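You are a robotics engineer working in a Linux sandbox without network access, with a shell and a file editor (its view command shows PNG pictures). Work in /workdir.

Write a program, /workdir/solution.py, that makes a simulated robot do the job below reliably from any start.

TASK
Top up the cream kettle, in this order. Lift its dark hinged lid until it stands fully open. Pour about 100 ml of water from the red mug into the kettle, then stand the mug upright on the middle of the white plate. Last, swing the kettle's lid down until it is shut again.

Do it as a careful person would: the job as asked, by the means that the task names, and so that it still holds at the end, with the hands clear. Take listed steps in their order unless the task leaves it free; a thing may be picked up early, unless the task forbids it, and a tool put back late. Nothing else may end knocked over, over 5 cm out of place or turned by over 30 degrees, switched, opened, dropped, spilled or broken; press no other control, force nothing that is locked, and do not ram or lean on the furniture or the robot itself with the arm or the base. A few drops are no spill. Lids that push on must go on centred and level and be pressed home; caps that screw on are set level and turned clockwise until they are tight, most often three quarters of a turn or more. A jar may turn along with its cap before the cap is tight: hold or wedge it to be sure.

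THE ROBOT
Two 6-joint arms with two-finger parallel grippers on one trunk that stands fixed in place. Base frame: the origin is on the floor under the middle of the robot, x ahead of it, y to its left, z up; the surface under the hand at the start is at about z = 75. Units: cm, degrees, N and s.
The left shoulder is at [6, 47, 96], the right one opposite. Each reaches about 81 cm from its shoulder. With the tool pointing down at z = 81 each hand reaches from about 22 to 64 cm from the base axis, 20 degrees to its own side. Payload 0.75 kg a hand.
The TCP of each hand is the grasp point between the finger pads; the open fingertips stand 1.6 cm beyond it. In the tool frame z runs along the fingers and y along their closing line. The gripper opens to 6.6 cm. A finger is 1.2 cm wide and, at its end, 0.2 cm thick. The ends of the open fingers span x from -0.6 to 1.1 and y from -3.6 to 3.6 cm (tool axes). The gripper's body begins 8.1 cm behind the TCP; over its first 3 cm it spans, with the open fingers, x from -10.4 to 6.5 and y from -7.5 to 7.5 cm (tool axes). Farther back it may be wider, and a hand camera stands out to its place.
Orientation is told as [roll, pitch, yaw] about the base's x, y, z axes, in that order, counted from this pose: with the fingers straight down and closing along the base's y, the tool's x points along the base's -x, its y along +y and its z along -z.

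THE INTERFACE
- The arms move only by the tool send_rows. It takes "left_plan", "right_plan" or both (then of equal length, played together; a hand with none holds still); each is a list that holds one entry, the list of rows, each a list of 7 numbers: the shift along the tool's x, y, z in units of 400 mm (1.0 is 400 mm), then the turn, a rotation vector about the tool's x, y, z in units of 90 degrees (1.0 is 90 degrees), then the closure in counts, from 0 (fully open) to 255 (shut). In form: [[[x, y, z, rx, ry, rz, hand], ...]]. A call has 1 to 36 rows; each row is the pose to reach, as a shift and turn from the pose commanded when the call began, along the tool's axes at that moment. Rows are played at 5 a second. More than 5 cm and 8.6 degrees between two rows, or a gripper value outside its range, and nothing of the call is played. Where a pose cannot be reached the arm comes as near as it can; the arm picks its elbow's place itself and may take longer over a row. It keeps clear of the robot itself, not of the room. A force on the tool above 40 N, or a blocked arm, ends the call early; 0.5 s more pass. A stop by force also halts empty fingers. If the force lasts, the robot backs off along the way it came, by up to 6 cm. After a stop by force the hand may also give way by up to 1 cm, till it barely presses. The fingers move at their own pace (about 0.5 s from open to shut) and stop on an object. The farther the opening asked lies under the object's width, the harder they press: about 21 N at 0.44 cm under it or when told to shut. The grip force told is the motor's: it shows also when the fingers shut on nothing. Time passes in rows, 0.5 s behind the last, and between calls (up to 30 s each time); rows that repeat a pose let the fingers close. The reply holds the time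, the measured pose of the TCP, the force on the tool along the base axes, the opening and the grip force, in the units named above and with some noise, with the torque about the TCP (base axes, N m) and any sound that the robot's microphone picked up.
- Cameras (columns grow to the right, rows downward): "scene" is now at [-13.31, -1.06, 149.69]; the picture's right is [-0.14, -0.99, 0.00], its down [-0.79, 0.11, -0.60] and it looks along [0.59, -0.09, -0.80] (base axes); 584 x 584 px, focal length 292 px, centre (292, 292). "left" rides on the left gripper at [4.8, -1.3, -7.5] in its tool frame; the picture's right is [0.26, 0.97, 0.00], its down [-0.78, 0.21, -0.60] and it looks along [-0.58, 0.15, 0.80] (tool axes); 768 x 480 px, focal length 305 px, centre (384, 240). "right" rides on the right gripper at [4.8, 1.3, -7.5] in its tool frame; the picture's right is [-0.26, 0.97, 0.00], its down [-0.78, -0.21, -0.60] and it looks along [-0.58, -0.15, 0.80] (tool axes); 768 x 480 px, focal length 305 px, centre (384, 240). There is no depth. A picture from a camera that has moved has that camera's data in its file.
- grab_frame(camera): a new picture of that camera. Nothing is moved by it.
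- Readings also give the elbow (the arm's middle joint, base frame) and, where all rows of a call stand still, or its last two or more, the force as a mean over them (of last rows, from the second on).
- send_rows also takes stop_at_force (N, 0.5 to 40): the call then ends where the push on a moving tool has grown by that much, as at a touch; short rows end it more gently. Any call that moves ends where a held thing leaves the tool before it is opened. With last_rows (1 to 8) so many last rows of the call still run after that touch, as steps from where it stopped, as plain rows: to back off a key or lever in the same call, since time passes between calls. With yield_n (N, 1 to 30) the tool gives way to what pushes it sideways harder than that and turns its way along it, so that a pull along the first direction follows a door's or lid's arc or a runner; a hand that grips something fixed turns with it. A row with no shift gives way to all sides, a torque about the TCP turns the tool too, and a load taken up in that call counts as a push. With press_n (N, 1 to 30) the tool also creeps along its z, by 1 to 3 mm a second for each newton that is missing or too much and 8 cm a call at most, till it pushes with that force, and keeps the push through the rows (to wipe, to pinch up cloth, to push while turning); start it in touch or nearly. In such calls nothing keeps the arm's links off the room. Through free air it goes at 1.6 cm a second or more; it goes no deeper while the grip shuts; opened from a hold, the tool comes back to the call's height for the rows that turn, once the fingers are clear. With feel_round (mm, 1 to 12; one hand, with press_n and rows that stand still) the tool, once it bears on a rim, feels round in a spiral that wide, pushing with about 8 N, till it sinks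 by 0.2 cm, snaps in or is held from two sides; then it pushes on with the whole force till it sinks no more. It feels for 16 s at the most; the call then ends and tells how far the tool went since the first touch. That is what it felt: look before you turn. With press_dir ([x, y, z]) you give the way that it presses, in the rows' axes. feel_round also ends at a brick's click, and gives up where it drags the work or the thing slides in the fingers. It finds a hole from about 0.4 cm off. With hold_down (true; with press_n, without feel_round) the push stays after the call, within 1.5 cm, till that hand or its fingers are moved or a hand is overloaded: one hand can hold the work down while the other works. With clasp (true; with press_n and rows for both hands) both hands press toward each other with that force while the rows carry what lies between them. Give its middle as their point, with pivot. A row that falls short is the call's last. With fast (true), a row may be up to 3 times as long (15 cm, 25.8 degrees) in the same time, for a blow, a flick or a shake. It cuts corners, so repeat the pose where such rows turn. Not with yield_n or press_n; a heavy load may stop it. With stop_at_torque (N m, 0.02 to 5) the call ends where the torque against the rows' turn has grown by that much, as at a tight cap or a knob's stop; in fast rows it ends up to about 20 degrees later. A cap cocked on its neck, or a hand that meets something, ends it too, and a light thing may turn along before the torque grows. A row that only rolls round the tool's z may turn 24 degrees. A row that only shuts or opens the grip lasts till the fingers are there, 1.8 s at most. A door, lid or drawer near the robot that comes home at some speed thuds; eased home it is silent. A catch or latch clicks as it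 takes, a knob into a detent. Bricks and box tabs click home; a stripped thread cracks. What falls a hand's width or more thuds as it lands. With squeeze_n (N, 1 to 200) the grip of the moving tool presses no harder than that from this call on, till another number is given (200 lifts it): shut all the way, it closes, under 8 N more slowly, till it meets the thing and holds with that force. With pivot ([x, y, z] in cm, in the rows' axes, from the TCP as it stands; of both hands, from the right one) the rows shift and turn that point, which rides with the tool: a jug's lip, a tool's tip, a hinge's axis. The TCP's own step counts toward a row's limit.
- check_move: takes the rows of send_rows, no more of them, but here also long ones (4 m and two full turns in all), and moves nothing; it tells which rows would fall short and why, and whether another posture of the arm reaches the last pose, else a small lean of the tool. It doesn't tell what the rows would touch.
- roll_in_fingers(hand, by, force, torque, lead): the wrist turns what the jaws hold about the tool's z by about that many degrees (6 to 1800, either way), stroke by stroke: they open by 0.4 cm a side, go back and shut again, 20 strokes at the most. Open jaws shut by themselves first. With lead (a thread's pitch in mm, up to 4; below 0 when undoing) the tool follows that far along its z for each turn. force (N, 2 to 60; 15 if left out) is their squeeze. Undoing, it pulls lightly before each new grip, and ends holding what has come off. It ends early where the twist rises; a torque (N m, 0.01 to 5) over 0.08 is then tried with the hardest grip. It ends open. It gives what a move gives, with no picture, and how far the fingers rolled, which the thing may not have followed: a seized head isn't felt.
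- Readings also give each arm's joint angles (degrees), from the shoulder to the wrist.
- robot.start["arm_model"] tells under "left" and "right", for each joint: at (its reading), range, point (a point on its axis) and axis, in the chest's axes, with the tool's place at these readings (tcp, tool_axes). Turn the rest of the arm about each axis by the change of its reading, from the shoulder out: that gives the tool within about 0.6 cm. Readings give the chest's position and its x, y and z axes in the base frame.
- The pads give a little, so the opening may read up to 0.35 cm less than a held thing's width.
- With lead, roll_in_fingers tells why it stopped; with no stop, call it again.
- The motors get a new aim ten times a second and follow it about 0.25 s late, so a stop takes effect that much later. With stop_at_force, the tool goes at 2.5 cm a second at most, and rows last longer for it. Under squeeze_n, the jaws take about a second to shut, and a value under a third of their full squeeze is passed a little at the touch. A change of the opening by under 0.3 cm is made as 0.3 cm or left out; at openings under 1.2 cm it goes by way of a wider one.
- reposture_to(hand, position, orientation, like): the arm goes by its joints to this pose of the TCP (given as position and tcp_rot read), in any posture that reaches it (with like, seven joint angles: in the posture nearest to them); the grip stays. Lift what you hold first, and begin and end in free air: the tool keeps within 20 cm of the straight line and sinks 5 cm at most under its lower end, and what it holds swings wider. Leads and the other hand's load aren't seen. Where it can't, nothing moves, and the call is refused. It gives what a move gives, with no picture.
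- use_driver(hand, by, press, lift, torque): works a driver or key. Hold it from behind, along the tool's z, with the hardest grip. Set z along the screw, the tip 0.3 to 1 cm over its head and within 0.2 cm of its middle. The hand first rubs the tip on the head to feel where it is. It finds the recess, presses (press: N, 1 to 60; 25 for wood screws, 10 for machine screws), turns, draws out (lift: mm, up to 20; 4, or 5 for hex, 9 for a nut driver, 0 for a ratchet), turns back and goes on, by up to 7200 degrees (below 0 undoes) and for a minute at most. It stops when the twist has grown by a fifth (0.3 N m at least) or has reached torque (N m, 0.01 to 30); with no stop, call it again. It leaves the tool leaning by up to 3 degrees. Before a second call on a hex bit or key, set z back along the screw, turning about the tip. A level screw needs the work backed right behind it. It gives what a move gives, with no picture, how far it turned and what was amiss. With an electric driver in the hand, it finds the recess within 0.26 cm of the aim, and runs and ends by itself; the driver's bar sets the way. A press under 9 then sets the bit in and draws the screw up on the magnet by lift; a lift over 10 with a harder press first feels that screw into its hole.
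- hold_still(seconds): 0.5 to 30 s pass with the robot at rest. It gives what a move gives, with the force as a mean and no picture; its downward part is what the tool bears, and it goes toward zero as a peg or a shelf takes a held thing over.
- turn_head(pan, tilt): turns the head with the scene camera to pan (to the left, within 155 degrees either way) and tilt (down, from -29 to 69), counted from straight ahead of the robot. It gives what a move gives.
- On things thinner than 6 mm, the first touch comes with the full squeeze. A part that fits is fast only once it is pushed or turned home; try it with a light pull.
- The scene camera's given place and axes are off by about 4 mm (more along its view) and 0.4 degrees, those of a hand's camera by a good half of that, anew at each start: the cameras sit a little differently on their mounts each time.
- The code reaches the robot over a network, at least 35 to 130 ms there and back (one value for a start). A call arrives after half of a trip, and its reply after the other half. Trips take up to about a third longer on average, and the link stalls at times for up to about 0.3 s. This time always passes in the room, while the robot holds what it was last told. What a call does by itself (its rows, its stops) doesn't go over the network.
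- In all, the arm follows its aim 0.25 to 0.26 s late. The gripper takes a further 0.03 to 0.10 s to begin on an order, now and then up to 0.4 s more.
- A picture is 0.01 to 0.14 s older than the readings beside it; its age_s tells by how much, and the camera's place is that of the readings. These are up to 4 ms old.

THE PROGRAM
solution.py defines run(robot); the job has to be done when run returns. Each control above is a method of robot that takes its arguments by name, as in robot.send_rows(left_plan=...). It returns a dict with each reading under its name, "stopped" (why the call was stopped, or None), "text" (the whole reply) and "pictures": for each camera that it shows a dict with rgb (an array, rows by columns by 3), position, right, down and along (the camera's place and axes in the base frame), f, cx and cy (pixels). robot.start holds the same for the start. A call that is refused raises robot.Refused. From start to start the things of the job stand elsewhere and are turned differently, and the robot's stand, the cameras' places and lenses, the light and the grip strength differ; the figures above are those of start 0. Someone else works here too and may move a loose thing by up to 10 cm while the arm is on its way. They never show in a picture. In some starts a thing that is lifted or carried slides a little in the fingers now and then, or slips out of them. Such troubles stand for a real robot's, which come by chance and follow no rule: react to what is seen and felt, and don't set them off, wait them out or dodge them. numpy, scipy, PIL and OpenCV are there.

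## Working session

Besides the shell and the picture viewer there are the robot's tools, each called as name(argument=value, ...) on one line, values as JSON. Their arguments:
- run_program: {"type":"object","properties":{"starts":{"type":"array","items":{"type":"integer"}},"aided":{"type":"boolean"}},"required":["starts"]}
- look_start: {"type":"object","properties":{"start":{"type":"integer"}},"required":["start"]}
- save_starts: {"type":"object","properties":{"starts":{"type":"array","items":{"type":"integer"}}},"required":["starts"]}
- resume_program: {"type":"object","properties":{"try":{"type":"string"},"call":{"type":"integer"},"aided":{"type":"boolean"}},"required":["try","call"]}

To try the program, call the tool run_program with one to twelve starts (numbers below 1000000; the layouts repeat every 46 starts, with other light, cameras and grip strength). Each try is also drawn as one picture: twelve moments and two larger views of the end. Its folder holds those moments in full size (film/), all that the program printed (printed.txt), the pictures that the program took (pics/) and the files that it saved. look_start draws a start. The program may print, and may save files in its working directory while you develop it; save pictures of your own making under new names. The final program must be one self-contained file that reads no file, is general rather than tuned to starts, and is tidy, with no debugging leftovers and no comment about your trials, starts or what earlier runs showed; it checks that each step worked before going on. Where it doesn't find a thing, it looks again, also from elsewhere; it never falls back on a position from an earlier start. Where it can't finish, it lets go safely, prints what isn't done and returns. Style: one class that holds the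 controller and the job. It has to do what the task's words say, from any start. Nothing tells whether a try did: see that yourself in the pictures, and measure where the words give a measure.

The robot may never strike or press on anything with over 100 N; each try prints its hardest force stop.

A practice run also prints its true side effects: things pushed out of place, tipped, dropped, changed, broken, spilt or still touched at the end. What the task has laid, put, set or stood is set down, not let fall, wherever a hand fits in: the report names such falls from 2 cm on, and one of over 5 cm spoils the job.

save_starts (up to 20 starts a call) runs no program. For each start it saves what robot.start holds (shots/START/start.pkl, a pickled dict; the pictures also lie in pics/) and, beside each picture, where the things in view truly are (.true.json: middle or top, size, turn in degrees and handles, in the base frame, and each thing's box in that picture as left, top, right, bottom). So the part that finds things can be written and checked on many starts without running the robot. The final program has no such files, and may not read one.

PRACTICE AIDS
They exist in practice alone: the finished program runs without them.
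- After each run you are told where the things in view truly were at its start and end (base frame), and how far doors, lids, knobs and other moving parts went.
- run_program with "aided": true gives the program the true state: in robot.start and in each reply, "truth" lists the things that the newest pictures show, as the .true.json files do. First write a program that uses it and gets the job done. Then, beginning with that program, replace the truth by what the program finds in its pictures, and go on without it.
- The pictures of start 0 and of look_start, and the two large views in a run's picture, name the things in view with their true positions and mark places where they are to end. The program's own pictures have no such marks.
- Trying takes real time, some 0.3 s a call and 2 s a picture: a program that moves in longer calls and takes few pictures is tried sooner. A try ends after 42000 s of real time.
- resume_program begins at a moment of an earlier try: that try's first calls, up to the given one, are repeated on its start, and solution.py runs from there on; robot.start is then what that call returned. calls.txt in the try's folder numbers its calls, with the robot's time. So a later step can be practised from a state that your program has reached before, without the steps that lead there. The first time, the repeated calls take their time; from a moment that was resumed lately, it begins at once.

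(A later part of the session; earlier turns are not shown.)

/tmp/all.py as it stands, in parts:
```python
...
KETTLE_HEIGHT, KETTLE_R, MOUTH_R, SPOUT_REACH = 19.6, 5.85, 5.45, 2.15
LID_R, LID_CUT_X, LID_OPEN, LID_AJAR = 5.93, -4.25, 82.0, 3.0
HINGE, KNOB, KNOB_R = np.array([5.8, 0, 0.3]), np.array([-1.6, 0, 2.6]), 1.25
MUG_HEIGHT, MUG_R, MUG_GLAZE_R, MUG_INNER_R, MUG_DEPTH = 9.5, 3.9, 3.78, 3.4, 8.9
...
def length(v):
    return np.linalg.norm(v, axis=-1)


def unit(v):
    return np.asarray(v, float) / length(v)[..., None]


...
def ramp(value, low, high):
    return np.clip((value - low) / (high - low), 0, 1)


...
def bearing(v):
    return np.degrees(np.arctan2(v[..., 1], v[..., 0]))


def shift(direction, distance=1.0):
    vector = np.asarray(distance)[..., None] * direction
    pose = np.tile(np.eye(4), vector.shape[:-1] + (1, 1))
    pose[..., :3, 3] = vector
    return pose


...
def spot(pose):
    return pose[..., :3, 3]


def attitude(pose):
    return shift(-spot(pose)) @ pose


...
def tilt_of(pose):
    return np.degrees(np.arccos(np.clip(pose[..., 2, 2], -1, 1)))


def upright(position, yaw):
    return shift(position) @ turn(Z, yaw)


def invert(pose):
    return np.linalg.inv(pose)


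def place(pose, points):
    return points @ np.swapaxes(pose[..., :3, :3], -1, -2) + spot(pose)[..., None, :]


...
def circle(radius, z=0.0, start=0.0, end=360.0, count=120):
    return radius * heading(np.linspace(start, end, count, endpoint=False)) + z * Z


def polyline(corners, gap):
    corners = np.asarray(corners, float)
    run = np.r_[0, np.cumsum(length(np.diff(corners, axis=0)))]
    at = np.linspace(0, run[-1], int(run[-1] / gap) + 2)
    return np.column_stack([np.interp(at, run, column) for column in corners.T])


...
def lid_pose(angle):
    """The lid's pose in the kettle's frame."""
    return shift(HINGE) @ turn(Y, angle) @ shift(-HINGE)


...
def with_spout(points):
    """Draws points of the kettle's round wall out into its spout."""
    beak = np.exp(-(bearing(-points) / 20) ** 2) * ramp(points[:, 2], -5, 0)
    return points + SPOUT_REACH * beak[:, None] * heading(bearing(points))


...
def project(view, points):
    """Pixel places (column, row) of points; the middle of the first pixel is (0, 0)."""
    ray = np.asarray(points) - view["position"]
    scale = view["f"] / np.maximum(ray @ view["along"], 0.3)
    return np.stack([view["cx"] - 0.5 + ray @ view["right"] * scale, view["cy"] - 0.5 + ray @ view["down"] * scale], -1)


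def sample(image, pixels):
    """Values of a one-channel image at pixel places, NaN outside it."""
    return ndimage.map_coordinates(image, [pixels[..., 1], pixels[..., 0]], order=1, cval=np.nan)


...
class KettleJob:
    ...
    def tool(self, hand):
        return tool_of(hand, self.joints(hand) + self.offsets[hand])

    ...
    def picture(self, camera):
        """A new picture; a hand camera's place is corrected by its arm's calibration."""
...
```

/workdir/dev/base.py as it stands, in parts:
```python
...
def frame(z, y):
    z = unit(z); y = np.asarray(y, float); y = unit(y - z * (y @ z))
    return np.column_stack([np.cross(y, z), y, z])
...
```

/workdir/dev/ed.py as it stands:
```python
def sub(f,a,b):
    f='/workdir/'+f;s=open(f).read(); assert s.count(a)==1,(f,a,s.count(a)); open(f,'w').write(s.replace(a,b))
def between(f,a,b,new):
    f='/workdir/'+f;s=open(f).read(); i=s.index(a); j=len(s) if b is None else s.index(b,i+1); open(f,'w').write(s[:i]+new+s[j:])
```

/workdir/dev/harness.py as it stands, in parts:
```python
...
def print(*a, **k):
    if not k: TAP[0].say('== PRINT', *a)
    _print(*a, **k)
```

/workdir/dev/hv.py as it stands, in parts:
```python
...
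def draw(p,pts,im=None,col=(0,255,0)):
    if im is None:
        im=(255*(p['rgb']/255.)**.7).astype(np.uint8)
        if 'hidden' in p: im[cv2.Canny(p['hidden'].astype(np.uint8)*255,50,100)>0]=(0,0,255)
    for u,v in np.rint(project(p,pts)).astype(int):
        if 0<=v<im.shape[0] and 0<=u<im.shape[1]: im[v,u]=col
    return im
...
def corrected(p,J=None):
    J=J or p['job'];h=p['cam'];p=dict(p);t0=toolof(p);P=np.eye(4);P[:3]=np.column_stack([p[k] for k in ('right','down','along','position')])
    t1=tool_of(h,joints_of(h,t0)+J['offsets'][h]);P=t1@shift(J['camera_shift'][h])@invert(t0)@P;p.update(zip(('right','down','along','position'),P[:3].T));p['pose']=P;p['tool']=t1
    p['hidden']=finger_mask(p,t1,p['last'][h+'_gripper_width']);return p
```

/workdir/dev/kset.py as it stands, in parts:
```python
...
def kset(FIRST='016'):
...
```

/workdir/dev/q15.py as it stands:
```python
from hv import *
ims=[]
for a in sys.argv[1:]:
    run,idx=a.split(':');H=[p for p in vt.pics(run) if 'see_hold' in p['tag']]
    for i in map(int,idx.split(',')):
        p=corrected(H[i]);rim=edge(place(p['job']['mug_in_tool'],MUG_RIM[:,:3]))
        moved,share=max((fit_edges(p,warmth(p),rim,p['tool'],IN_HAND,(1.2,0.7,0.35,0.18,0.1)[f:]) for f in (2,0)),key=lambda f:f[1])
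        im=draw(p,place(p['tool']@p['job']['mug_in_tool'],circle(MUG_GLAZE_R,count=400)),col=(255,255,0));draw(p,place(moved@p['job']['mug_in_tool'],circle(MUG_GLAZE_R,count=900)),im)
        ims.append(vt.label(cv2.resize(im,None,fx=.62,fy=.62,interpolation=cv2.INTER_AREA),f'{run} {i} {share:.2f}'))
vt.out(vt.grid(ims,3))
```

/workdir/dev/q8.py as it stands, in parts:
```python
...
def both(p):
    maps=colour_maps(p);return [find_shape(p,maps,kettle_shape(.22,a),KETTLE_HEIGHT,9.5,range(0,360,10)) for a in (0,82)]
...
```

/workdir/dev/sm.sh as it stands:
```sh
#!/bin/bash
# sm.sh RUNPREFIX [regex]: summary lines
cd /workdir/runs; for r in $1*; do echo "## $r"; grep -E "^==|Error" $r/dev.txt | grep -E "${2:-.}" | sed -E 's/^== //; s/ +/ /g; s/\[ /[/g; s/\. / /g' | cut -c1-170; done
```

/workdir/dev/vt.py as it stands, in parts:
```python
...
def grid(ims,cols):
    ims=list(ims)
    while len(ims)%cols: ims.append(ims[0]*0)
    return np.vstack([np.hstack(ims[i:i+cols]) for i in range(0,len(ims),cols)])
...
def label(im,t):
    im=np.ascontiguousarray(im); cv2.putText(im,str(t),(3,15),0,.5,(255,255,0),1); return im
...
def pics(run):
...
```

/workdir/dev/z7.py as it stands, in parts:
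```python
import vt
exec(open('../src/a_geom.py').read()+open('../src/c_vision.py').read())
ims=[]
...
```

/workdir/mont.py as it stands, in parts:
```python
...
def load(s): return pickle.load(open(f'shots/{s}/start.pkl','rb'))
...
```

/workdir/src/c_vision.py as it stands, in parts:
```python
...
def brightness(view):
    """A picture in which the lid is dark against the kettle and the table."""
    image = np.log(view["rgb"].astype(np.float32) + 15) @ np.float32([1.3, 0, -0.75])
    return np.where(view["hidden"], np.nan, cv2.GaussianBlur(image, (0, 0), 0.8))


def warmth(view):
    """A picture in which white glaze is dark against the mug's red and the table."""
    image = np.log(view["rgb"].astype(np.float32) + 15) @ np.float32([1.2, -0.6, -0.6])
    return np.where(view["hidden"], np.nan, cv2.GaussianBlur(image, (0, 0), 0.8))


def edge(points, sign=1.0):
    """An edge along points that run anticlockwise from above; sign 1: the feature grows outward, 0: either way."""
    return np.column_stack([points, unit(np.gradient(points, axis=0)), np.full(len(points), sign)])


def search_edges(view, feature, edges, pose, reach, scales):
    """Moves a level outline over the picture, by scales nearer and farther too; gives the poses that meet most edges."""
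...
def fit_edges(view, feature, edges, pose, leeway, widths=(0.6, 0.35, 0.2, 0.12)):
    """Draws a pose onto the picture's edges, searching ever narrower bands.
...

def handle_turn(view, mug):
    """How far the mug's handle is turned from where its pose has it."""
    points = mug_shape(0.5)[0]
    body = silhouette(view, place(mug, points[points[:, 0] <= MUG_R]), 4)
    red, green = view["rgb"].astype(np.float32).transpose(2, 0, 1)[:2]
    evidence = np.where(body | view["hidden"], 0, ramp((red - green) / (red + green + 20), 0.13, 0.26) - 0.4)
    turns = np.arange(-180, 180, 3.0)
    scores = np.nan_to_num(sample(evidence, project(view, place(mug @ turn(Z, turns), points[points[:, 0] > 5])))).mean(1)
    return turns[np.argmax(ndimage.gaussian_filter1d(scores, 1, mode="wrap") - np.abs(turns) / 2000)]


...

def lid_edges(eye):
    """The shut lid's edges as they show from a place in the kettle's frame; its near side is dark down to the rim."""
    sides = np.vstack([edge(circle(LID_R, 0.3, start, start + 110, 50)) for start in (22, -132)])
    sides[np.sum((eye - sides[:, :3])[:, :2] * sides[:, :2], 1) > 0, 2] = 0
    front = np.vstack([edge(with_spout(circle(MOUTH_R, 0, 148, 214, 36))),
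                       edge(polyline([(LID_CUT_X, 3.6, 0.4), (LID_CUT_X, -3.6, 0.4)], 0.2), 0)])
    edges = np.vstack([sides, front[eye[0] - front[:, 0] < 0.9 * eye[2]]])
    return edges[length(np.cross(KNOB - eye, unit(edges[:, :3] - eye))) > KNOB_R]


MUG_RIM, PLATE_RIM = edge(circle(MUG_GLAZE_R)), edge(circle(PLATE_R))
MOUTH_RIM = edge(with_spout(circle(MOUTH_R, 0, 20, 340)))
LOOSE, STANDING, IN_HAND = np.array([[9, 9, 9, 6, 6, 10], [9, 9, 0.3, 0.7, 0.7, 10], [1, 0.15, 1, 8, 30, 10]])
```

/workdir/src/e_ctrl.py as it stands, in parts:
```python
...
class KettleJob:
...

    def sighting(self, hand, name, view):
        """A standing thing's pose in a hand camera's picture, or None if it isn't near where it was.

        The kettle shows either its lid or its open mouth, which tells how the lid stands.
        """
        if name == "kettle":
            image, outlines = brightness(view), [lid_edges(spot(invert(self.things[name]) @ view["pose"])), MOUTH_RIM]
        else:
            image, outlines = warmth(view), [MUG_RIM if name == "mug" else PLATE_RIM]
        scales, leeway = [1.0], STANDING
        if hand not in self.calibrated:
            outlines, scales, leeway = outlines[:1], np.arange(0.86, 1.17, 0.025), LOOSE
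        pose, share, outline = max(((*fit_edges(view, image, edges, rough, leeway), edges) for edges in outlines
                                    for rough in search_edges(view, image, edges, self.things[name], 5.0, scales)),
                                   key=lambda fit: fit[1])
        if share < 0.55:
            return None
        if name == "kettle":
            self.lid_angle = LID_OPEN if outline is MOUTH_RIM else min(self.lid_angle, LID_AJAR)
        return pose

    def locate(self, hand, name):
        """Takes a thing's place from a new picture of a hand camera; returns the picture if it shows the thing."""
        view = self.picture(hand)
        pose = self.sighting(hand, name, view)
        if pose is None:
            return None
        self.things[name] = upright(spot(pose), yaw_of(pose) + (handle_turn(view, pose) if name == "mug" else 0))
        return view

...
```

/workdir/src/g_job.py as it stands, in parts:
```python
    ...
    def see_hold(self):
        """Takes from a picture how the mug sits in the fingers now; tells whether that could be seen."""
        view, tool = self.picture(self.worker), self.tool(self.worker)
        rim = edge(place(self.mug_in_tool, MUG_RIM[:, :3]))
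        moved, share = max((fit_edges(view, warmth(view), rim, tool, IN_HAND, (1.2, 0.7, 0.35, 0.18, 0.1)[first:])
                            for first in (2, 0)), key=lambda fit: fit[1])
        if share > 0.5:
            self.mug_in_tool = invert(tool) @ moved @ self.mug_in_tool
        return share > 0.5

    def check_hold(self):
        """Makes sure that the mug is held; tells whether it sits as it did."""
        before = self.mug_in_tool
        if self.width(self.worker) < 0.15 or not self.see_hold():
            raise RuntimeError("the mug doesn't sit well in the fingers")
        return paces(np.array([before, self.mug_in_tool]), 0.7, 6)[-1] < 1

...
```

View /workdir/v/a.png

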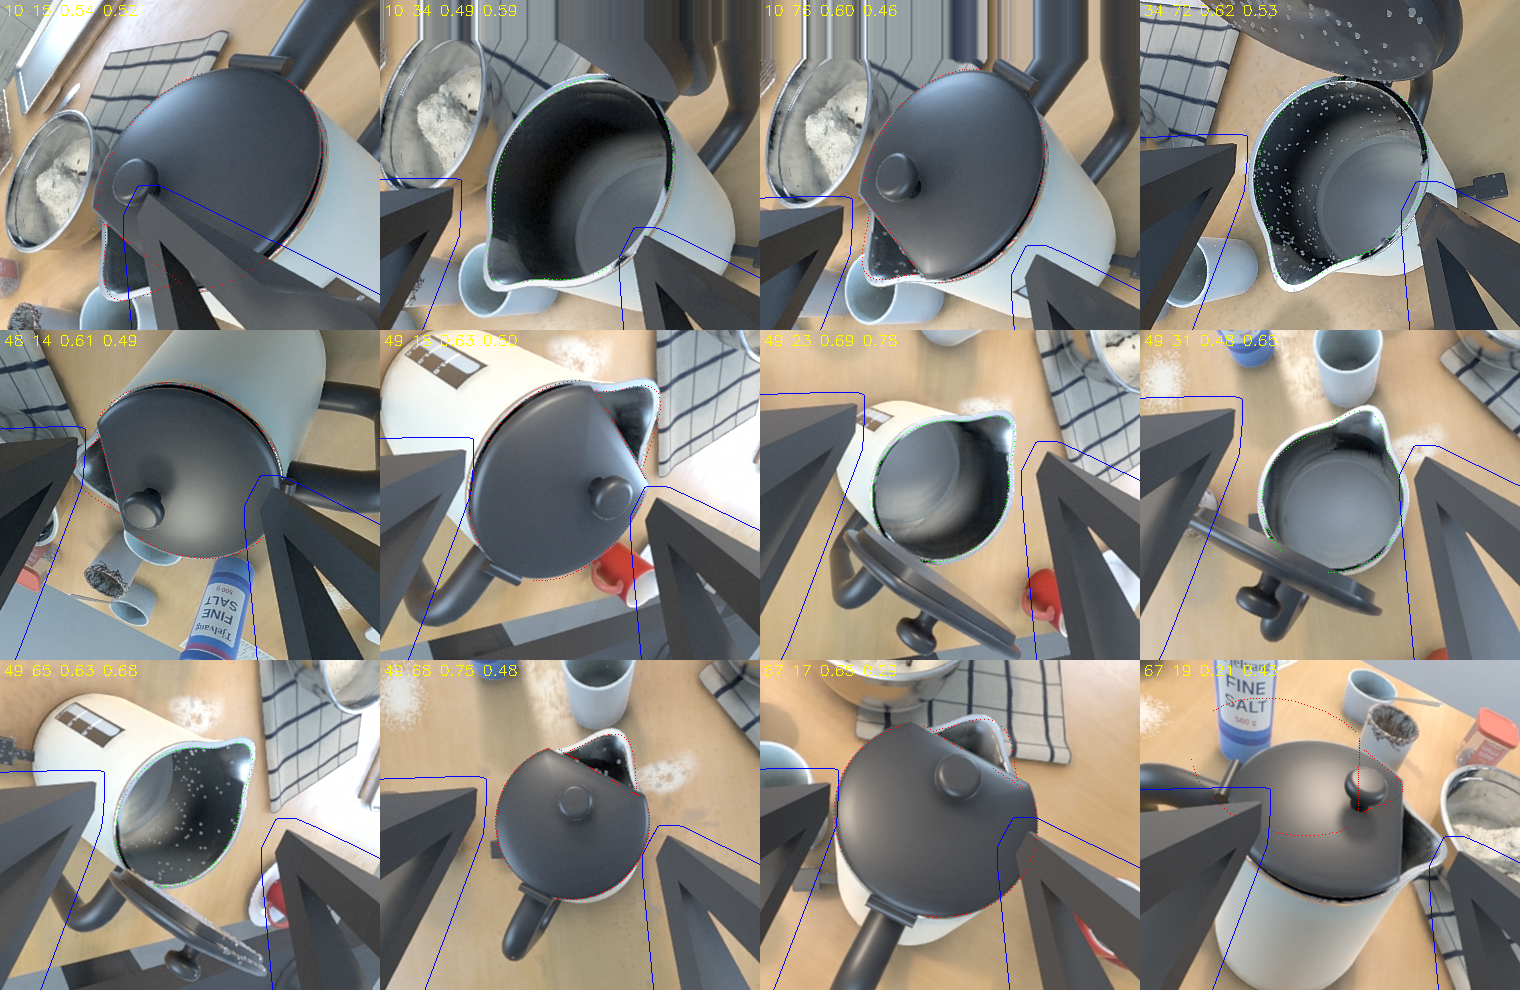

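```bash
cd /workdir/dev; cat > q19.py <<'E'
from hv import *
import pickle
S=pickle.load(open('/tmp/kset.pkl','rb'));R=pickle.load(open('/tmp/kfit.pkl','rb'))
def rim_share(view,k,lo,hi,lo2,hi2):
    blue=np.where(view['hidden'],np.nan,np.log(view['rgb'][...,2]+15.))
    sides=circle(1,0,-130,130)
    far=sides[sides@spot(invert(k)@view['pose'])<1]
    v=sample(blue,project(view,place(k,np.arange(4.4,7.0,.05)[:,None,None]*far)))
    n=9
    seen=np.isfinite(v[8:-8]).all(0)
    v=v[:,seen]
    ridge=np.nan_to_num(ramp(v[n:-n]-v[:-2*n],lo,hi)*ramp(v[n:-n]-v[2*n:],lo2,hi2)).max(0)
    return ridge.mean() if seen.any() else 0,seen.sum()
for par in [(.3,.6,.05,.2),(.4,.8,.05,.2),(.4,.8,.1,.3),(.6,1,.0,.15),(.8,1.2,.0,.15),(.8,1.2,-.1,.1)]:
    rows=[]
    for s,((pl,a),(pm,b)) in zip(S,R):
        p=pl if a>b else pm
        rows.append((s['lid']>70,*rim_share(s,p,*par),f"{s['run']} {s['i']}"))
    print(par)
    print([f'{r[1]:.2f}/{r[2]} {r[3][9:]}' for r in sorted([r for r in rows if r[0]],key=lambda r:r[1])[:8]])
    print([f'{r[1]:.2f}/{r[2]} {r[3][9:]}' for r in sorted([r for r in rows if not r[0]],key=lambda r:-r[1])[:8]])
print(sorted(r[2] for r in rows)[:30])
E
python3 q19.py
```

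```text
(0.3, 0.6, 0.05, 0.2)
['0.79/58 49 23', '0.85/68 67 28', '0.86/69 67 50', '0.88/69 67 89', '0.88/50 49 31', '0.91/77 77 30', '0.93/78 77 70', '0.93/60 67 39']
['0.75/26 16 7', '0.71/24 16 6', '0.64/44 16 8', '0.61/32 34 2', '0.59/55 16 5', '0.59/44 10 4', '0.59/32 34 80', '0.56/53 48 67']
(0.4, 0.8, 0.05, 0.2)
['0.79/58 49 23', '0.82/68 67 28', '0.84/69 67 50', '0.84/69 67 89', '0.87/77 77 30', '0.88/50 49 31', '0.90/77 77 15', '0.90/78 77 70']
['0.47/26 16 7', '0.42/44 48 17', '0.41/44 10 4', '0.40/24 16 6', '0.38/32 34 80', '0.36/44 16 8', '0.34/32 34 2', '0.34/49 77 13']
(0.4, 0.8, 0.1, 0.3)
['0.75/58 49 23', '0.78/69 67 89', '0.79/69 67 50', '0.80/68 67 28', '0.87/77 77 30', '0.87/60 67 39', '0.87/68 34 17', '0.87/60 67 75']
['0.33/26 16 7', '0.28/44 10 4', '0.28/44 16 8', '0.28/24 16 6', '0.27/32 34 80', '0.22/32 34 2', '0.22/55 16 5', '0.21/49 77 13']
(0.6, 1, 0.0, 0.15)
['0.80/69 67 50', '0.81/69 67 89', '0.82/68 67 28', '0.83/68 34 17', '0.83/58 49 23', '0.84/77 77 30', '0.85/59 34 29', '0.86/77 77 15']
['0.24/44 48 17', '0.24/44 10 4', '0.23/44 34 13', '0.20/18 34 4', '0.19/26 16 7', '0.18/44 67 21', '0.17/26 24 5', '0.15/50 4 7']
(0.8, 1.2, 0.0, 0.15)
['0.59/68 34 17', '0.72/69 67 50', '0.73/59 34 29', '0.74/56 49 61', '0.76/61 34 66', '0.77/69 67 89', '0.78/70 48 33', '0.79/69 34 15']
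['0.11/44 67 21', '0.09/26 24 5', '0.09/44 10 4', '0.07/50 4 7', '0.07/50 4 6', '0.07/50 4 7', '0.07/50 4 6', '0.07/50 4 6']
(0.8, 1.2, -0.1, 0.1)
['0.63/68 34 17', '0.73/69 67 50', '0.74/56 49 61', '0.76/59 34 29', '0.77/61 34 66', '0.77/69 67 89', '0.78/70 48 33', '0.80/56 49 65']
['0.16/26 24 5', '0.13/44 67 21', '0.11/50 4 7', '0.11/50 4 7', '0.11/50 4 6', '0.11/44 34 13', '0.11/50 4 6', '0.10/44 10 4']
[np.int64(8), np.int64(14), np.int64(15), np.int64(16), np.int64(17), np.int64(17), np.int64(18), np.int64(18), np.int64(18), np.int64(19), np.int64(20), np.int64(21), np.int64(22), np.int64(22), np.int64(22), np.int64(22), np.int64(23), np.int64(23), np.int64(23), np.int64(24), np.int64(24), np.int64(25), np.int64(26), np.int64(26), np.int64(26), np.int64(26), np.int64(27), np.int64(27), np.int64(27), np.int64(28)]
```

```bash
cd /workdir/dev; cat > /tmp/e.py <<'E'
from ed import *
between('src/c_vision.py','def lid_edges(eye):','MUG_RIM, PLATE_RIM =','''def lid_edges(eye, angle):
    """The lowered lid's edges as they show from a place in the kettle's frame."""
    sides = np.vstack([edge(circle(LID_R, 0.3, start, start + 110, 50)) for start in (22, -132)])
    sides[np.sum((eye - sides[:, :3])[:, :2] * sides[:, :2], 1) > 0, 2] = 0
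    sides[:, :3] = place(lid_pose(angle), sides[:, :3])
    cut = place(lid_pose(angle), polyline([(LID_CUT_X, 3.6, 0.4), (LID_CUT_X, -3.6, 0.4)], 0.2))
    front = np.vstack([edge(with_spout(circle(MOUTH_R, 0, 148, 214, 36))), edge(cut, 0)])
    edges = np.vstack([sides, front[eye[0] - front[:, 0] < 0.9 * eye[2]]])
    return edges[length(np.cross(KNOB - eye, unit(edges[:, :3] - eye))) > KNOB_R]


def mouth_is_open(view, kettle):
    """Whether the kettle's far rim shows as a thin pale line over its black inner wall; a lowered lid hides both."""
    blue = np.where(view["hidden"], np.nan, np.log(view["rgb"][..., 2] + 15.0))
    outward = circle(1, 0, -130, 130)
    outward = outward[outward @ spot(invert(kettle) @ view["pose"]) < 1]
    across = sample(blue, project(view, place(kettle, np.arange(4.4, 7.0, 0.05)[:, None, None] * outward)))
    inner, rim, outer = across[:-18], across[9:-9], across[18:]
    line = np.nan_to_num(ramp(rim - inner, 0.6, 1.0) * ramp(rim - outer, 0, 0.15)).max(0)
    return np.sum(line[np.isfinite(rim).all(0)] - 0.5) > 0


''')
between('src/e_ctrl.py','    def sighting(','    def locate(','''    def sighting(self, hand, name, view):
        """A standing thing's pose in a hand camera's picture, or None if it isn't near where it was.

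        A picture of the kettle also tells whether its lid is up.
        """
        guess = self.things[name]
        scales, leeway = ([1.0], STANDING) if hand in self.calibrated else (np.arange(0.86, 1.17, 0.025), LOOSE)

        def match(image, edges):
            return best_fit(fit_edges(view, image, edges, rough, leeway)
                            for rough in [guess] + search_edges(view, image, edges, guess, 5.0, scales))

        lid_angle = self.lid_angle
        if name == "kettle":
            lowered = min(self.lid_angle, LID_AJAR)
            fits = {lowered: match(brightness(view), lid_edges(spot(invert(guess) @ view["pose"]), lowered)),
                    LID_OPEN: match(brightness(view), MOUTH_RIM)}
            lid_angle = LID_OPEN if mouth_is_open(view, best_fit(fits.values())[0]) else lowered
            pose, share = fits[lid_angle]
        else:
            pose, share = match(warmth(view), MUG_RIM if name == "mug" else PLATE_RIM)
        if share < 0.55:
            return None
        self.lid_angle = lid_angle
        return pose

''')
sub('src/c_vision.py','def handle_turn(view','''def best_fit(fits):
    return max(fits, key=lambda fit: fit[1])


def handle_turn(view''')
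E
python3 /tmp/e.py 2>&1 || (cp /tmp/e.py ./_e.py && python3 _e.py)
cat > q18.py <<'E'
from hv import *
import pickle
from multiprocessing import Pool
S=pickle.load(open('/tmp/kset.pkl','rb'))
def best(s,E,k): 
    f=brightness(s);return max((fit_edges(s,f,E,r,STANDING) for r in [k]+search_edges(s,f,E,k,5.,[1.])),key=lambda x:x[1])
def one(n):
    s=S[n];rng=np.random.default_rng(n)
    k=s['k']@upright(np.r_[rng.normal(0,.5,2),rng.normal(0,.12)],rng.normal(0,3))
    return [best(s,lid_edges(spot(invert(k)@s['pose']),a),k) for a in (0.,3.)]
N=[n for n,s in enumerate(S) if s['lid']<5 and (s['lid']>1 or n%3==0)]
with Pool(2) as P: R=P.map(one,N)
for aj in (0,1):
    A=np.array([[r[0][1],r[1][1]] for n,r in zip(N,R) if (S[n]['lid']>1)==aj]);print(aj,len(A));print(np.percentile(A,[0,5,10,25,50],axis=0).T)
E
export OMP_NUM_THREADS=1 OPENBLAS_NUM_THREADS=1; time python3 q18.py
```

```text
Traceback (most recent call last):
  File "/tmp/e.py", line 1, in <module>
    from ed import *
ModuleNotFoundError: No module named 'ed'
0 41
[[0.73 0.77 0.78 0.8  0.85]
 [0.61 0.63 0.65 0.69 0.79]]
1 65
[[0.54 0.61 0.64 0.69 0.74]
 [0.56 0.66 0.7  0.77 0.82]]
real	0m47.290s
user	1m28.543s
sys	0m0.378s
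```

```bash
cd /workdir/dev; python3 q15.py 027_start34:0,1,2,4,7 027_start67:0,1,2 027_start77:0,2,3,5; ./sm.sh 027 hold
```

```text
## 027_start10
hold -1.1 [-27.5 -0.5] w 0.55 tilt 2.0 sh 0.79 2 err [0.3 0.4 0.1]
hold -1.2 [-26.6 -0.8] w 0.55 tilt 29.4 sh 0.73 28 err [0 0.8 0.3]
hold -1.2 [-26.5 -0.6] w 0.55 tilt 46.4 sh 0.81 45 err [0.1 0.9 0.3]
hold -1.2 [-26.2 -0.2] w 0.52 tilt 75.8 sh 0.79 75 err [0.1 0.8 0.3]
hold -1.4 [-23.4 -0.3] w 0.52 tilt 3.0 sh 0.65 0 err [0.5 0.5 0.2]
hold -2.0 [-1.3 -1.1] w 0.49 tilt 3.3 sh 0.91 3 err [0.1 0.1 0.1]
hold -2.0 [-0.7 -1.5] w 0.49 tilt 0.6 sh 0.97 1 err [0 0 0.1]
## 027_start34
hold -1.9 [-13.3 -0.6] w 0.39 tilt 1.3 sh 0.95 1 err [-0.1 0.1 0.3]
hold -1.9 [-13.3 -0.6] w 0.38 tilt 28.3 sh 0.22 32 err [-0.6 1.9 2.7]
hold -1.9 [-13.3 -0.6] w 0.38 tilt 0.7 sh 0.25 4 err [0.3 0 3.5]
hold -2.1 [-10.7 -0.7] w 0.46 tilt 1.0 sh 0.94 1 err [0.2 0 0.1]
hold -2.2 [-4.6 -0.7] w 0.42 tilt 31.9 sh 0.69 29 err [0.4 0.4 0.3]
hold -1.9 [-11.6 -1.8] w 0.42 tilt 20.9 sh 0.80 24 err [-0 0.4 -0.3]
hold -2.3 [-2.8 -0.9] w 0.42 tilt 33.5 sh 0.62 30 err [0.5 0.4 0.4]
hold -2.4 [-0.9 -1.5] w 0.4 tilt 46.3 sh 0.65 43 err [0.6 0.6 0.5]
hold -1.9 [-9.4 -2.9] w 0.4 tilt 69.1 sh 0.94 71 err [-0 0.2 -0.4]
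hold -1.9 [-6.4 -0.8] w 0.36 tilt 2.9 sh 0.95 4 err [0.2 0.2 0.1]
hold -2.0 [1.2 -1.8] w 0.46 tilt 2.8 sh 0.97 2 err [0.4 0.1 0.3]
hold -1.9 [0.6 -1.2] w 0.46 tilt 0.7 sh 0.97 1 err [0.5 -0.2 0.1]
## 027_start48
hold -2.6 [-12.6 1.8] w 0.44 tilt 2.2 sh 0.95 1 err [-0.4 -0.3 -0.1]
hold -2.7 [-11.4 2.1] w 0.44 tilt 29.0 sh 0.66 28 err [0.1 -0.5 -0.1]
hold -2.7 [-11.7 1.9] w 0.44 tilt 45.3 sh 0.65 45 err [0 -0.4 -0.1]
hold -2.5 [-14.4 0.9] w 0.43 tilt 73.1 sh 0.75 74 err [-0.2 -0.3 -0.4]
hold -2.7 [-9.3 1.8] w 0.37 tilt 3.5 sh 0.92 4 err [-0.4 -0.4 -0.1]
hold -1.7 [0.1 1.2] w 0.37 tilt 0.9 sh 0.97 1 err [0.2 -0.4 -0.3]
hold -1.6 [-3.1 0.3] w 0.35 tilt 3.1 sh 0.98 3 err [-0.4 -0.6 -0.2]
## 027_start49
hold -1.7 [-1.2 1.8] w 0.36 tilt 2.2 sh 1.02 1 err [-0.3 -0.3 0.2]
hold -1.7 [-1.7 1.8] w 0.36 tilt 0.6 sh 1.02 1 err [-0.1 -0.4 0.1]
hold -1.4 [-25.6 0.8] w 0.59 tilt 2.0 sh 0.87 2 err [-0.4 -0.1 -0.2]
hold -1.3 [-27.8 1.2] w 0.59 tilt 30.3 sh 0.74 31 err [-0.4 0.1 -0.3]
hold -1.5 [-25.2 1.3] w 0.59 tilt 49.5 sh 0.86 49 err [-0.1 0.1 -0.2]
hold -1.4 [-25.3 0.8] w 0.57 tilt 77.5 sh 0.84 77 err [-0.2 0.2 -0.3]
hold -1.3 [-27.7 0.2] w 0.57 tilt 3.4 sh 0.90 2 err [-0.5 0.1 -0.2]
hold -1.7 [0 1.3] w 0.49 tilt 2.0 sh 0.93 2 err [0.3 -0.3 0 ]
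hold -1.6 [0.6 1.2] w 0.49 tilt 1.5 sh 0.96 1 err [-0.1 -0.2 -0.1]
PRINT trouble: the left fingers didn't get a good hold
## 027_start67
hold -2.1 [-27.1 0.1] w 0.74 tilt 1.8 sh 0.15 7 err [1.3 0.9 0.8]
hold -1.9 [-14.8 8.9] w 0.79 tilt 13.4 sh 0.51 11 err [1.1 0.4 0.1]
hold -2.4 [-27.3 0.2] w 0.67 tilt 2.4 sh 0.40 3 err [1.1 0.4 0.6]
hold -2.4 [-27.3 0.2] w 0.67 tilt 2.1 sh 0.41 4 err [1.1 0.4 0.6]
hold -2.3 [-26.9 0.6] w 0.72 tilt 2.1 sh 0.37 2 err [1.3 0.6 0.4]
hold -2.3 [-26.9 0.6] w 0.72 tilt 1.6 sh 0.27 2 err [1.3 0.5 0.4]
hold -1.7 [-27.6 0.7] w 0.62 tilt 3.0 sh 0.73 3 err [1 0.3 -0 ]
hold -1.6 [-28.4 1.2] w 0.6 tilt 27.3 sh 0.68 29 err [1 0.5 -0.3]
hold -1.6 [-28.4 1.2] w 0.6 tilt 45.1 sh 0.45 47 err [1 0.4 -0.4]
hold -1.4 [-26 0.7] w 0.53 tilt 2.0 sh 0.87 5 err [1.1 0.4 -0.1]
hold -1.8 [-25.8 0.7] w 0.62 tilt 3.4 sh 0.88 4 err [1 0.1 -0 ]
hold -1.7 [-27.6 0.9] w 0.62 tilt 26.4 sh 0.67 29 err [1.1 0.5 -0.3]
hold -1.7 [-27.6 0.9] w 0.62 tilt 45.5 sh 0.44 47 err [1.2 0.4 -0.4]
hold -1.7 [-26.3 0.7] w 0.62 tilt 1.0 sh 0.90 2 err [1.1 0.1 0 ]
hold -1.8 [-26 0.6] w 0.62 tilt 2.8 sh 0.92 3 err [1 0.1 -0 ]
hold -1.5 [-24.6 1 ] w 0.55 tilt 29.8 sh 0.72 32 err [1.2 0.4 -0.4]
hold -1.5 [-24.6 1 ] w 0.55 tilt 45.2 sh 0.49 47 err [1.2 0.4 -0.4]
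hold -1.6 [-23.3 0.8] w 0.55 tilt 1.0 sh 0.85 2 err [1.1 0.1 -0 ]
## 027_start77
hold -1.8 [0.6 -1.2] w 0.39 tilt 0.4 sh 0.87 1 err [0.1 0.3 -0.2]
hold -1.9 [-0.1 -0.5] w 0.39 tilt 1.3 sh 0.89 1 err [-0.2 0.2 -0.3]
hold -2.2 [-12.5 -0.6] w 0.39 tilt 1.2 sh 1.00 2 err [0 0.3 0.5]
hold -2.2 [-11.6 -0.1] w 0.39 tilt 30.8 sh 0.89 29 err [0.2 0.1 0.4]
hold -2.2 [-12.2 -0.8] w 0.39 tilt 48.4 sh 0.98 47 err [0.1 0.2 0.3]
hold -2.1 [-12.5 -0.7] w 0.39 tilt 79.0 sh 0.94 78 err [-0 0.2 0.2]
hold -2.1 [-10.4 0.4] w 0.37 tilt 1.2 sh 1.00 1 err [-0 0.2 0.4]
hold -1.4 [-1.2 -0.3] w 0.37 tilt 2.9 sh 0.90 1 err [0.1 0.5 0.3]
hold -1.5 [0.2 0 ] w 0.37 tilt 37.4 sh 0.97 38 err [0.2 0.2 0.1]
hold -1.5 [-0.1 0 ] w 0.37 tilt 54.1 sh 0.96 55 err [0.1 0.2 0.1]
hold -1.5 [-1.9 0.3] w 0.37 tilt 82.2 sh 0.97 83 err [0.2 0.1 0.1]
hold -0.8 [-1.5 1.1] w 0.37 tilt 0.6 sh 1.00 1 err [0 0.3 0.4]
hold -1.2 [-0.6 3.1] w 0.51 tilt 4.3 sh 0.98 3 err [-0.3 0.5 -0 ]
hold -0.9 [-0 2.6] w 0.46 tilt 0.7 sh 0.95 1 err [0.3 0.5 0 ]
```

View /workdir/v/a.png

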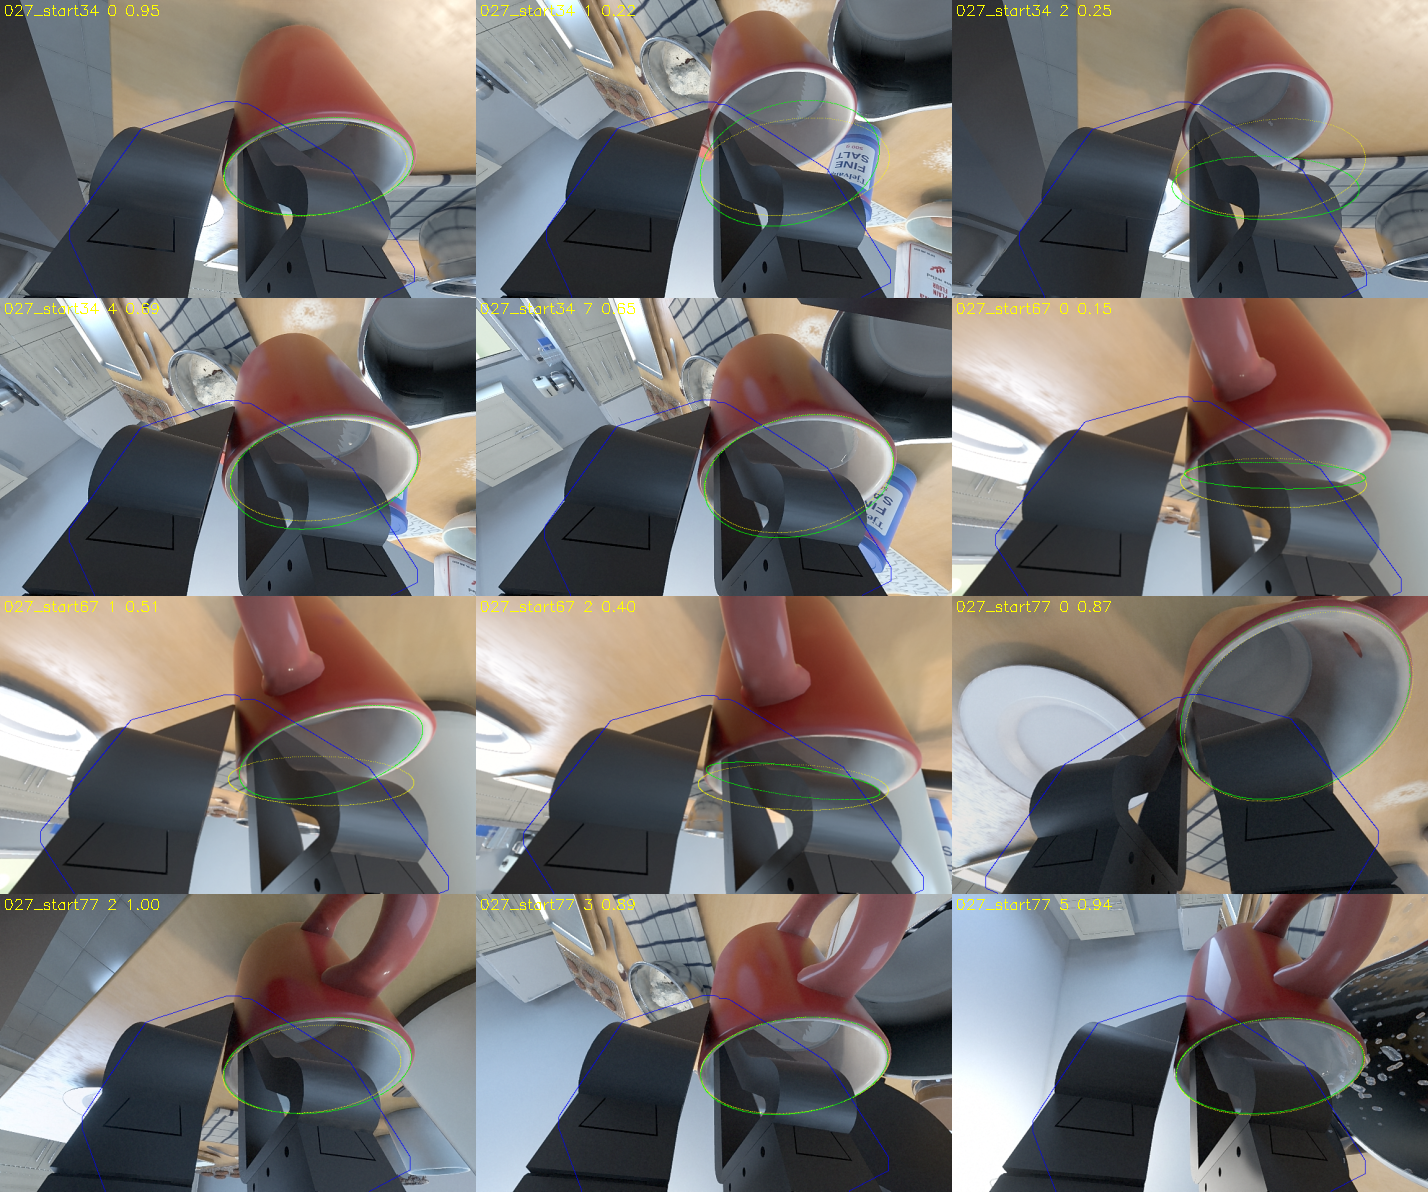

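```bash
cd /workdir/dev; cat > _e.py <<'E'
from ed import *
sub('src/c_vision.py','def mouth_is_open(view','''def mug_edges(eye):
    """The mug's rim and, as they show from a place beside it in its frame, its flanks and foot."""
    if length(eye[:2]) < MUG_R + 0.8:
        return MUG_RIM
    half = np.degrees(np.arccos(MUG_R / length(eye[:2])))
    foot = circle(MUG_R, 0.4 - MUG_HEIGHT, bearing(eye) - half, bearing(eye) + half)
    return np.vstack([MUG_RIM, edge(polyline([foot[0] + 8 * Z, *foot, foot[-1] + 8 * Z], 0.5), -1)])


def fit_hold(view, tool, mug_in_tool):
    """The held mug's pose in the tool's frame and the share of its edges met, however far it has slid."""
    image = warmth(view)

    def refine(mug, widths):
        edges = mug_edges(spot(invert(tool @ mug) @ view["pose"]))
        edges = np.column_stack([place(mug, edges[:, :3]), place(attitude(mug), edges[:, 3:6]), edges[:, 6]])
        moved, share = fit_edges(view, image, edges, tool, IN_HAND, widths)
        return invert(tool) @ moved @ mug, share

    best = refine(mug_in_tool, (0.35, 0.18, 0.1))
    for down, aside in itertools.product((0, 1.5, 3, -1), (0, 1, -1)):
        if best[1] < 0.8:
            rough = refine(shift(np.array([aside, 0, down])) @ mug_in_tool, (1.2, 0.7, 0.35))[0]
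            best = best_fit([best, refine(rough, (0.35, 0.18, 0.1))])
    return best


def mouth_is_open(view''')
between('src/g_job.py','        view, tool = self.picture(self.worker), self.tool(self.worker)','    def check_hold','''        mug_in_tool, share = fit_hold(self.picture(self.worker), self.tool(self.worker), self.mug_in_tool)
        if share > 0.5:
            self.mug_in_tool = mug_in_tool
        return share > 0.5

''')
E
python3 _e.py
cat > q15.py <<'E'
from hv import *
from multiprocessing import Pool
H=[]
for run in sorted(glob.glob('/workdir/runs/'+sys.argv[1]+'*')):
    run=run.split('/')[-1]
    H+=[dict(corrected(p),run=run,i=i) for i,p in enumerate(p for p in vt.pics(run) if 'see_hold' in p['tag'])]
def one(n):
    p=H[n];t=time.process_time();return (*fit_hold(p,p['tool'],p['job']['mug_in_tool']),time.process_time()-t)
with Pool(2) as P: R=P.map(one,range(len(H)))
ims=[]
for p,(m,share,t) in zip(H,R):
    w=p['tool']@m
    print(p['run'][9:],p['i'],spot(invert(m))[2].round(1),spot(m)[0].round(1),np.degrees(np.arcsin(m[:2,2])).round(1),'sh %.2f tilt %.1f'%(share,tilt_of(w)),p['T']['mug']['tilt'],(place(w,np.array([[1.9,0,-4.75]]))[0]-p['T']['mug']['centre']).round(1),'%.1fs'%t)
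    im=draw(p,place(w,circle(MUG_GLAZE_R,count=900)));E=mug_edges(spot(invert(w)@p['pose']))[120:,:3]
    if len(E): draw(p,place(w,polyline(E,.02)),im)
    ims.append((share,vt.label(cv2.resize(im,None,fx=.62,fy=.62,interpolation=cv2.INTER_AREA),f"{p['run']} {p['i']} {share:.2f}")))
vt.out(vt.grid([i for _,i in sorted(ims,key=lambda x:x[0])[:9]],3))
E
export OMP_NUM_THREADS=1 OPENBLAS_NUM_THREADS=1; python3 q15.py 027
```

```text
10 0 -1.0 -0.2 [-27.3   0.2] sh 0.77 tilt 1.3 2 [ 0.4  0.2 -0. ] 1.4s
10 1 -1.1 -0.2 [-26.6  -0.1] sh 0.69 tilt 28.7 28 [0.  0.6 0.1] 1.3s
10 2 -1.0 -0.2 [-26.4   0.1] sh 0.76 tilt 45.8 45 [0.2 0.8 0.1] 1.2s
10 3 -1.1 -0.3 [-26.1   0.5] sh 0.81 tilt 75.1 75 [0.3 0.7 0.1] 0.0s
10 4 -1.3 -0.2 [-24.2   0.8] sh 0.70 tilt 2.2 0 [0.5 0.5 0.2] 1.3s
10 5 -2.0 0.3 [-0.  -0.8] sh 0.92 tilt 3.1 3 [0.  0.1 0.1] 0.0s
10 6 -1.9 0.3 [ 0.1 -1.1] sh 0.98 tilt 1.2 1 [0.  0.1 0. ] 0.0s
34 0 -1.9 -0.2 [-11.5  -1.2] sh 0.87 tilt 0.9 1 [ 0.  -0.2  0.4] 0.0s
34 1 1.1 0.6 [-10.4   2.8] sh 0.83 tilt 32.7 32 [0.1 0.3 0.1] 0.7s
34 2 1.1 0.6 [-11.4   2.9] sh 0.96 tilt 3.9 4 [ 0.4 -0.   0.2] 0.5s
34 3 -2.3 -0.2 [-9.4  0.1] sh 0.93 tilt 2.0 1 [ 0.1 -0.1  0.3] 0.0s
34 4 -2.2 -0.2 [-7.8 -0.7] sh 0.68 tilt 30.1 29 [0.1 0.2 0.1] 1.2s
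34 5 -2.2 -0.2 [-7.9 -0.5] sh 0.79 tilt 24.6 24 [0.1 0.3 0.1] 1.3s
34 6 -2.2 -0.2 [-7.7 -0.8] sh 0.65 tilt 30.8 30 [0.1 0.1 0.2] 1.3s
34 7 -2.2 -0.2 [-8. -1.] sh 0.70 tilt 43.5 43 [-0.   0.5 -0.2] 1.3s
34 8 -2.2 -0.2 [-7.7 -1.4] sh 0.75 tilt 71.3 71 [-0.   0.3 -0.1] 1.4s
34 9 -2.1 -0.0 [-4.6  0. ] sh 0.92 tilt 4.8 4 [0.2 0.1 0.3] 0.0s
34 10 -1.8 0.2 [ 1.1 -0.7] sh 0.87 tilt 1.8 2 [0.6 0.2 0.2] 0.0s
34 11 -1.7 0.2 [ 1.  -0.5] sh 0.78 tilt 1.4 1 [ 0.4 -0.2  0. ] 1.1s
48 0 -2.4 -0.1 [-11.8   0.8] sh 0.94 tilt 1.3 1 [ 0.  -0.3 -0.3] 0.1s
48 1 -2.4 -0.1 [-11.8   0.8] sh 0.79 tilt 27.6 28 [ 0.3  0.1 -0.7] 1.3s
48 2 -2.4 -0.1 [-11.8   0.5] sh 0.75 tilt 44.0 45 [ 0.2 -0.2 -0.6] 1.4s
48 3 -2.4 -0.1 [-11.7   0.6] sh 0.75 tilt 73.6 74 [ 0.3 -0.1 -0.9] 1.3s
48 4 -2.3 -0.0 [-9.   0.4] sh 0.94 tilt 4.0 4 [-0.  -0.3 -0.3] 0.1s
48 5 -1.9 0.3 [0.7 0.6] sh 0.93 tilt 0.8 1 [ 0.1 -0.4 -0.2] 0.0s
48 6 -1.7 0.2 [-2.3 -0.3] sh 0.68 tilt 2.9 3 [-0.3 -0.6 -0.2] 1.3s
49 0 0.0 1.4 [ 54.7 -24.8] sh 0.88 tilt 67.0 1 [ 1.4 -4.2  0. ] 0.5s
49 1 -1.3 0.2 [-0.9 -0.4] sh 0.76 tilt 1.6 1 [ 0.2 -0.3 -0.1] 1.2s
49 2 -1.4 -0.3 [-25.4   0.9] sh 0.89 tilt 2.1 2 [-0.4 -0.2 -0.2] 0.0s
49 3 -1.4 -0.3 [-25.3   0.9] sh 0.64 tilt 31.2 31 [-0.1  0.  -0.3] 1.5s
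49 4 -1.4 -0.4 [-25.2   1. ] sh 0.64 tilt 49.3 49 [ 0.2 -0.7  0.6] 1.4s
49 5 -1.4 -0.3 [-25.1   0.7] sh 0.77 tilt 77.5 77 [-0.1  0.1 -0.3] 1.3s
49 6 -1.4 -0.4 [-25.4   0.7] sh 0.84 tilt 1.1 2 [-0.4 -0.1 -0.2] 0.1s
49 7 -1.6 0.3 [1.1 0.3] sh 0.80 tilt 0.6 2 [ 0.3 -0.2 -0. ] 0.0s
49 8 -1.5 0.4 [1.2 0.5] sh 0.94 tilt 2.4 1 [-0.1 -0.1 -0.1] 0.0s
67 0 -1.8 0.1 [-19.4   5.3] sh 0.83 tilt 7.5 7 [1.  0.9 0.1] 0.1s
67 1 -1.8 0.2 [-17.2   8. ] sh 0.82 tilt 11.0 11 [ 1.1  0.9 -0. ] 0.2s
67 2 -2.2 -0.2 [-21.6   0.8] sh 0.73 tilt 3.4 3 [1.  0.3 0.2] 1.2s
67 3 -2.1 -0.3 [-21.7   0.8] sh 0.75 tilt 3.9 4 [1.1 0.3 0.1] 1.3s
67 4 -2.3 -0.2 [-22.6   1.4] sh 0.69 tilt 2.3 2 [0.7 1.1 0.2] 1.3s
67 5 -2.3 -0.2 [-22.5   1.3] sh 0.75 tilt 2.9 2 [0.9 0.7 0.2] 1.3s
67 6 -1.8 -0.3 [-25.8   1. ] sh 0.82 tilt 3.6 3 [0.9 0.1 0.1] 0.1s
67 7 -1.8 -0.3 [-25.9   1.1] sh 0.70 tilt 28.9 29 [ 1.2  0.5 -0. ] 1.2s
67 8 -1.9 -0.3 [-25.5   1.4] sh 0.57 tilt 47.3 47 [ 1.2  0.5 -0.1] 1.3s
67 9 -1.6 -0.2 [-22.4   0.7] sh 0.82 tilt 5.5 5 [0.9 0.2 0.2] 0.0s
67 10 -1.9 -0.3 [-24.9   1.2] sh 0.88 tilt 4.2 4 [0.9 0.1 0.1] 0.0s
67 11 -1.9 -0.3 [-25.4   1.3] sh 0.70 tilt 28.2 29 [ 1.2  0.4 -0. ] 1.3s
67 12 -1.9 -0.3 [-25.    1.8] sh 0.63 tilt 47.9 47 [ 1.3  0.4 -0.1] 1.4s
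67 13 -1.9 -0.3 [-24.9   1.3] sh 0.86 tilt 2.4 2 [0.9 0.  0.2] 0.0s
67 14 -1.9 -0.3 [-24.8   1.4] sh 0.90 tilt 3.9 3 [0.9 0.1 0.2] 0.1s
67 15 -1.7 -0.2 [-22.3   1.9] sh 0.73 tilt 32.1 32 [ 1.3  0.4 -0.1] 1.2s
67 16 -1.8 -0.2 [-21.6   2. ] sh 0.68 tilt 48.1 47 [ 1.3  0.4 -0. ] 1.3s
67 17 -1.8 -0.2 [-21.7   1.6] sh 0.90 tilt 2.7 2 [0.9 0.  0.2] 0.0s
77 0 -1.8 0.3 [ 1.2 -0.8] sh 0.87 tilt 0.5 1 [ 0.2  0.3 -0.2] 0.0s
77 1 -1.8 0.3 [ 1.3 -0.7] sh 0.85 tilt 0.5 1 [-0.1  0.3 -0.4] 0.3s
77 2 -2.1 -0.3 [-11.7  -1. ] sh 0.84 tilt 1.4 2 [0.3 0.3 0.4] 0.0s
77 3 -2.1 -0.3 [-11.6  -0.7] sh 0.73 tilt 30.2 29 [ 0.4 -0.2  0.4] 1.2s
77 4 -2.1 -0.3 [-11.5  -1.1] sh 0.84 tilt 48.3 47 [0.2 0.3 0.2] 0.0s
77 5 -2.0 -0.3 [-11.7  -1. ] sh 0.80 tilt 78.9 78 [0.2 0.2 0.3] 1.1s
77 6 -2.0 -0.2 [-9.6 -0.1] sh 0.83 tilt 1.7 1 [0.2 0.3 0.3] 0.0s
77 7 -1.7 0.2 [1.4 0.8] sh 0.82 tilt 0.5 1 [0.1 0.3 0.4] 0.0s
77 8 -1.7 0.1 [1.4 1. ] sh 0.84 tilt 38.7 38 [0.3 0.2 0.2] 0.0s
77 9 -1.7 0.2 [1.1 0.7] sh 0.82 tilt 55.1 55 [0.2 0.2 0.1] 0.0s
77 10 -1.5 0.1 [-1.   0.8] sh 0.82 tilt 82.9 83 [0.2 0.1 0.2] 0.0s
77 11 -0.8 0.2 [0.1 1.6] sh 0.90 tilt 2.0 1 [0.1 0.2 0.4] 0.0s
77 12 -0.8 0.3 [0.6 0.4] sh 1.01 tilt 1.9 3 [-0.1  0.5 -0.4] 0.4s
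77 13 -0.6 0.2 [0.7 1.1] sh 0.75 tilt 2.0 1 [ 0.2  0.5 -0.2] 1.3s
```

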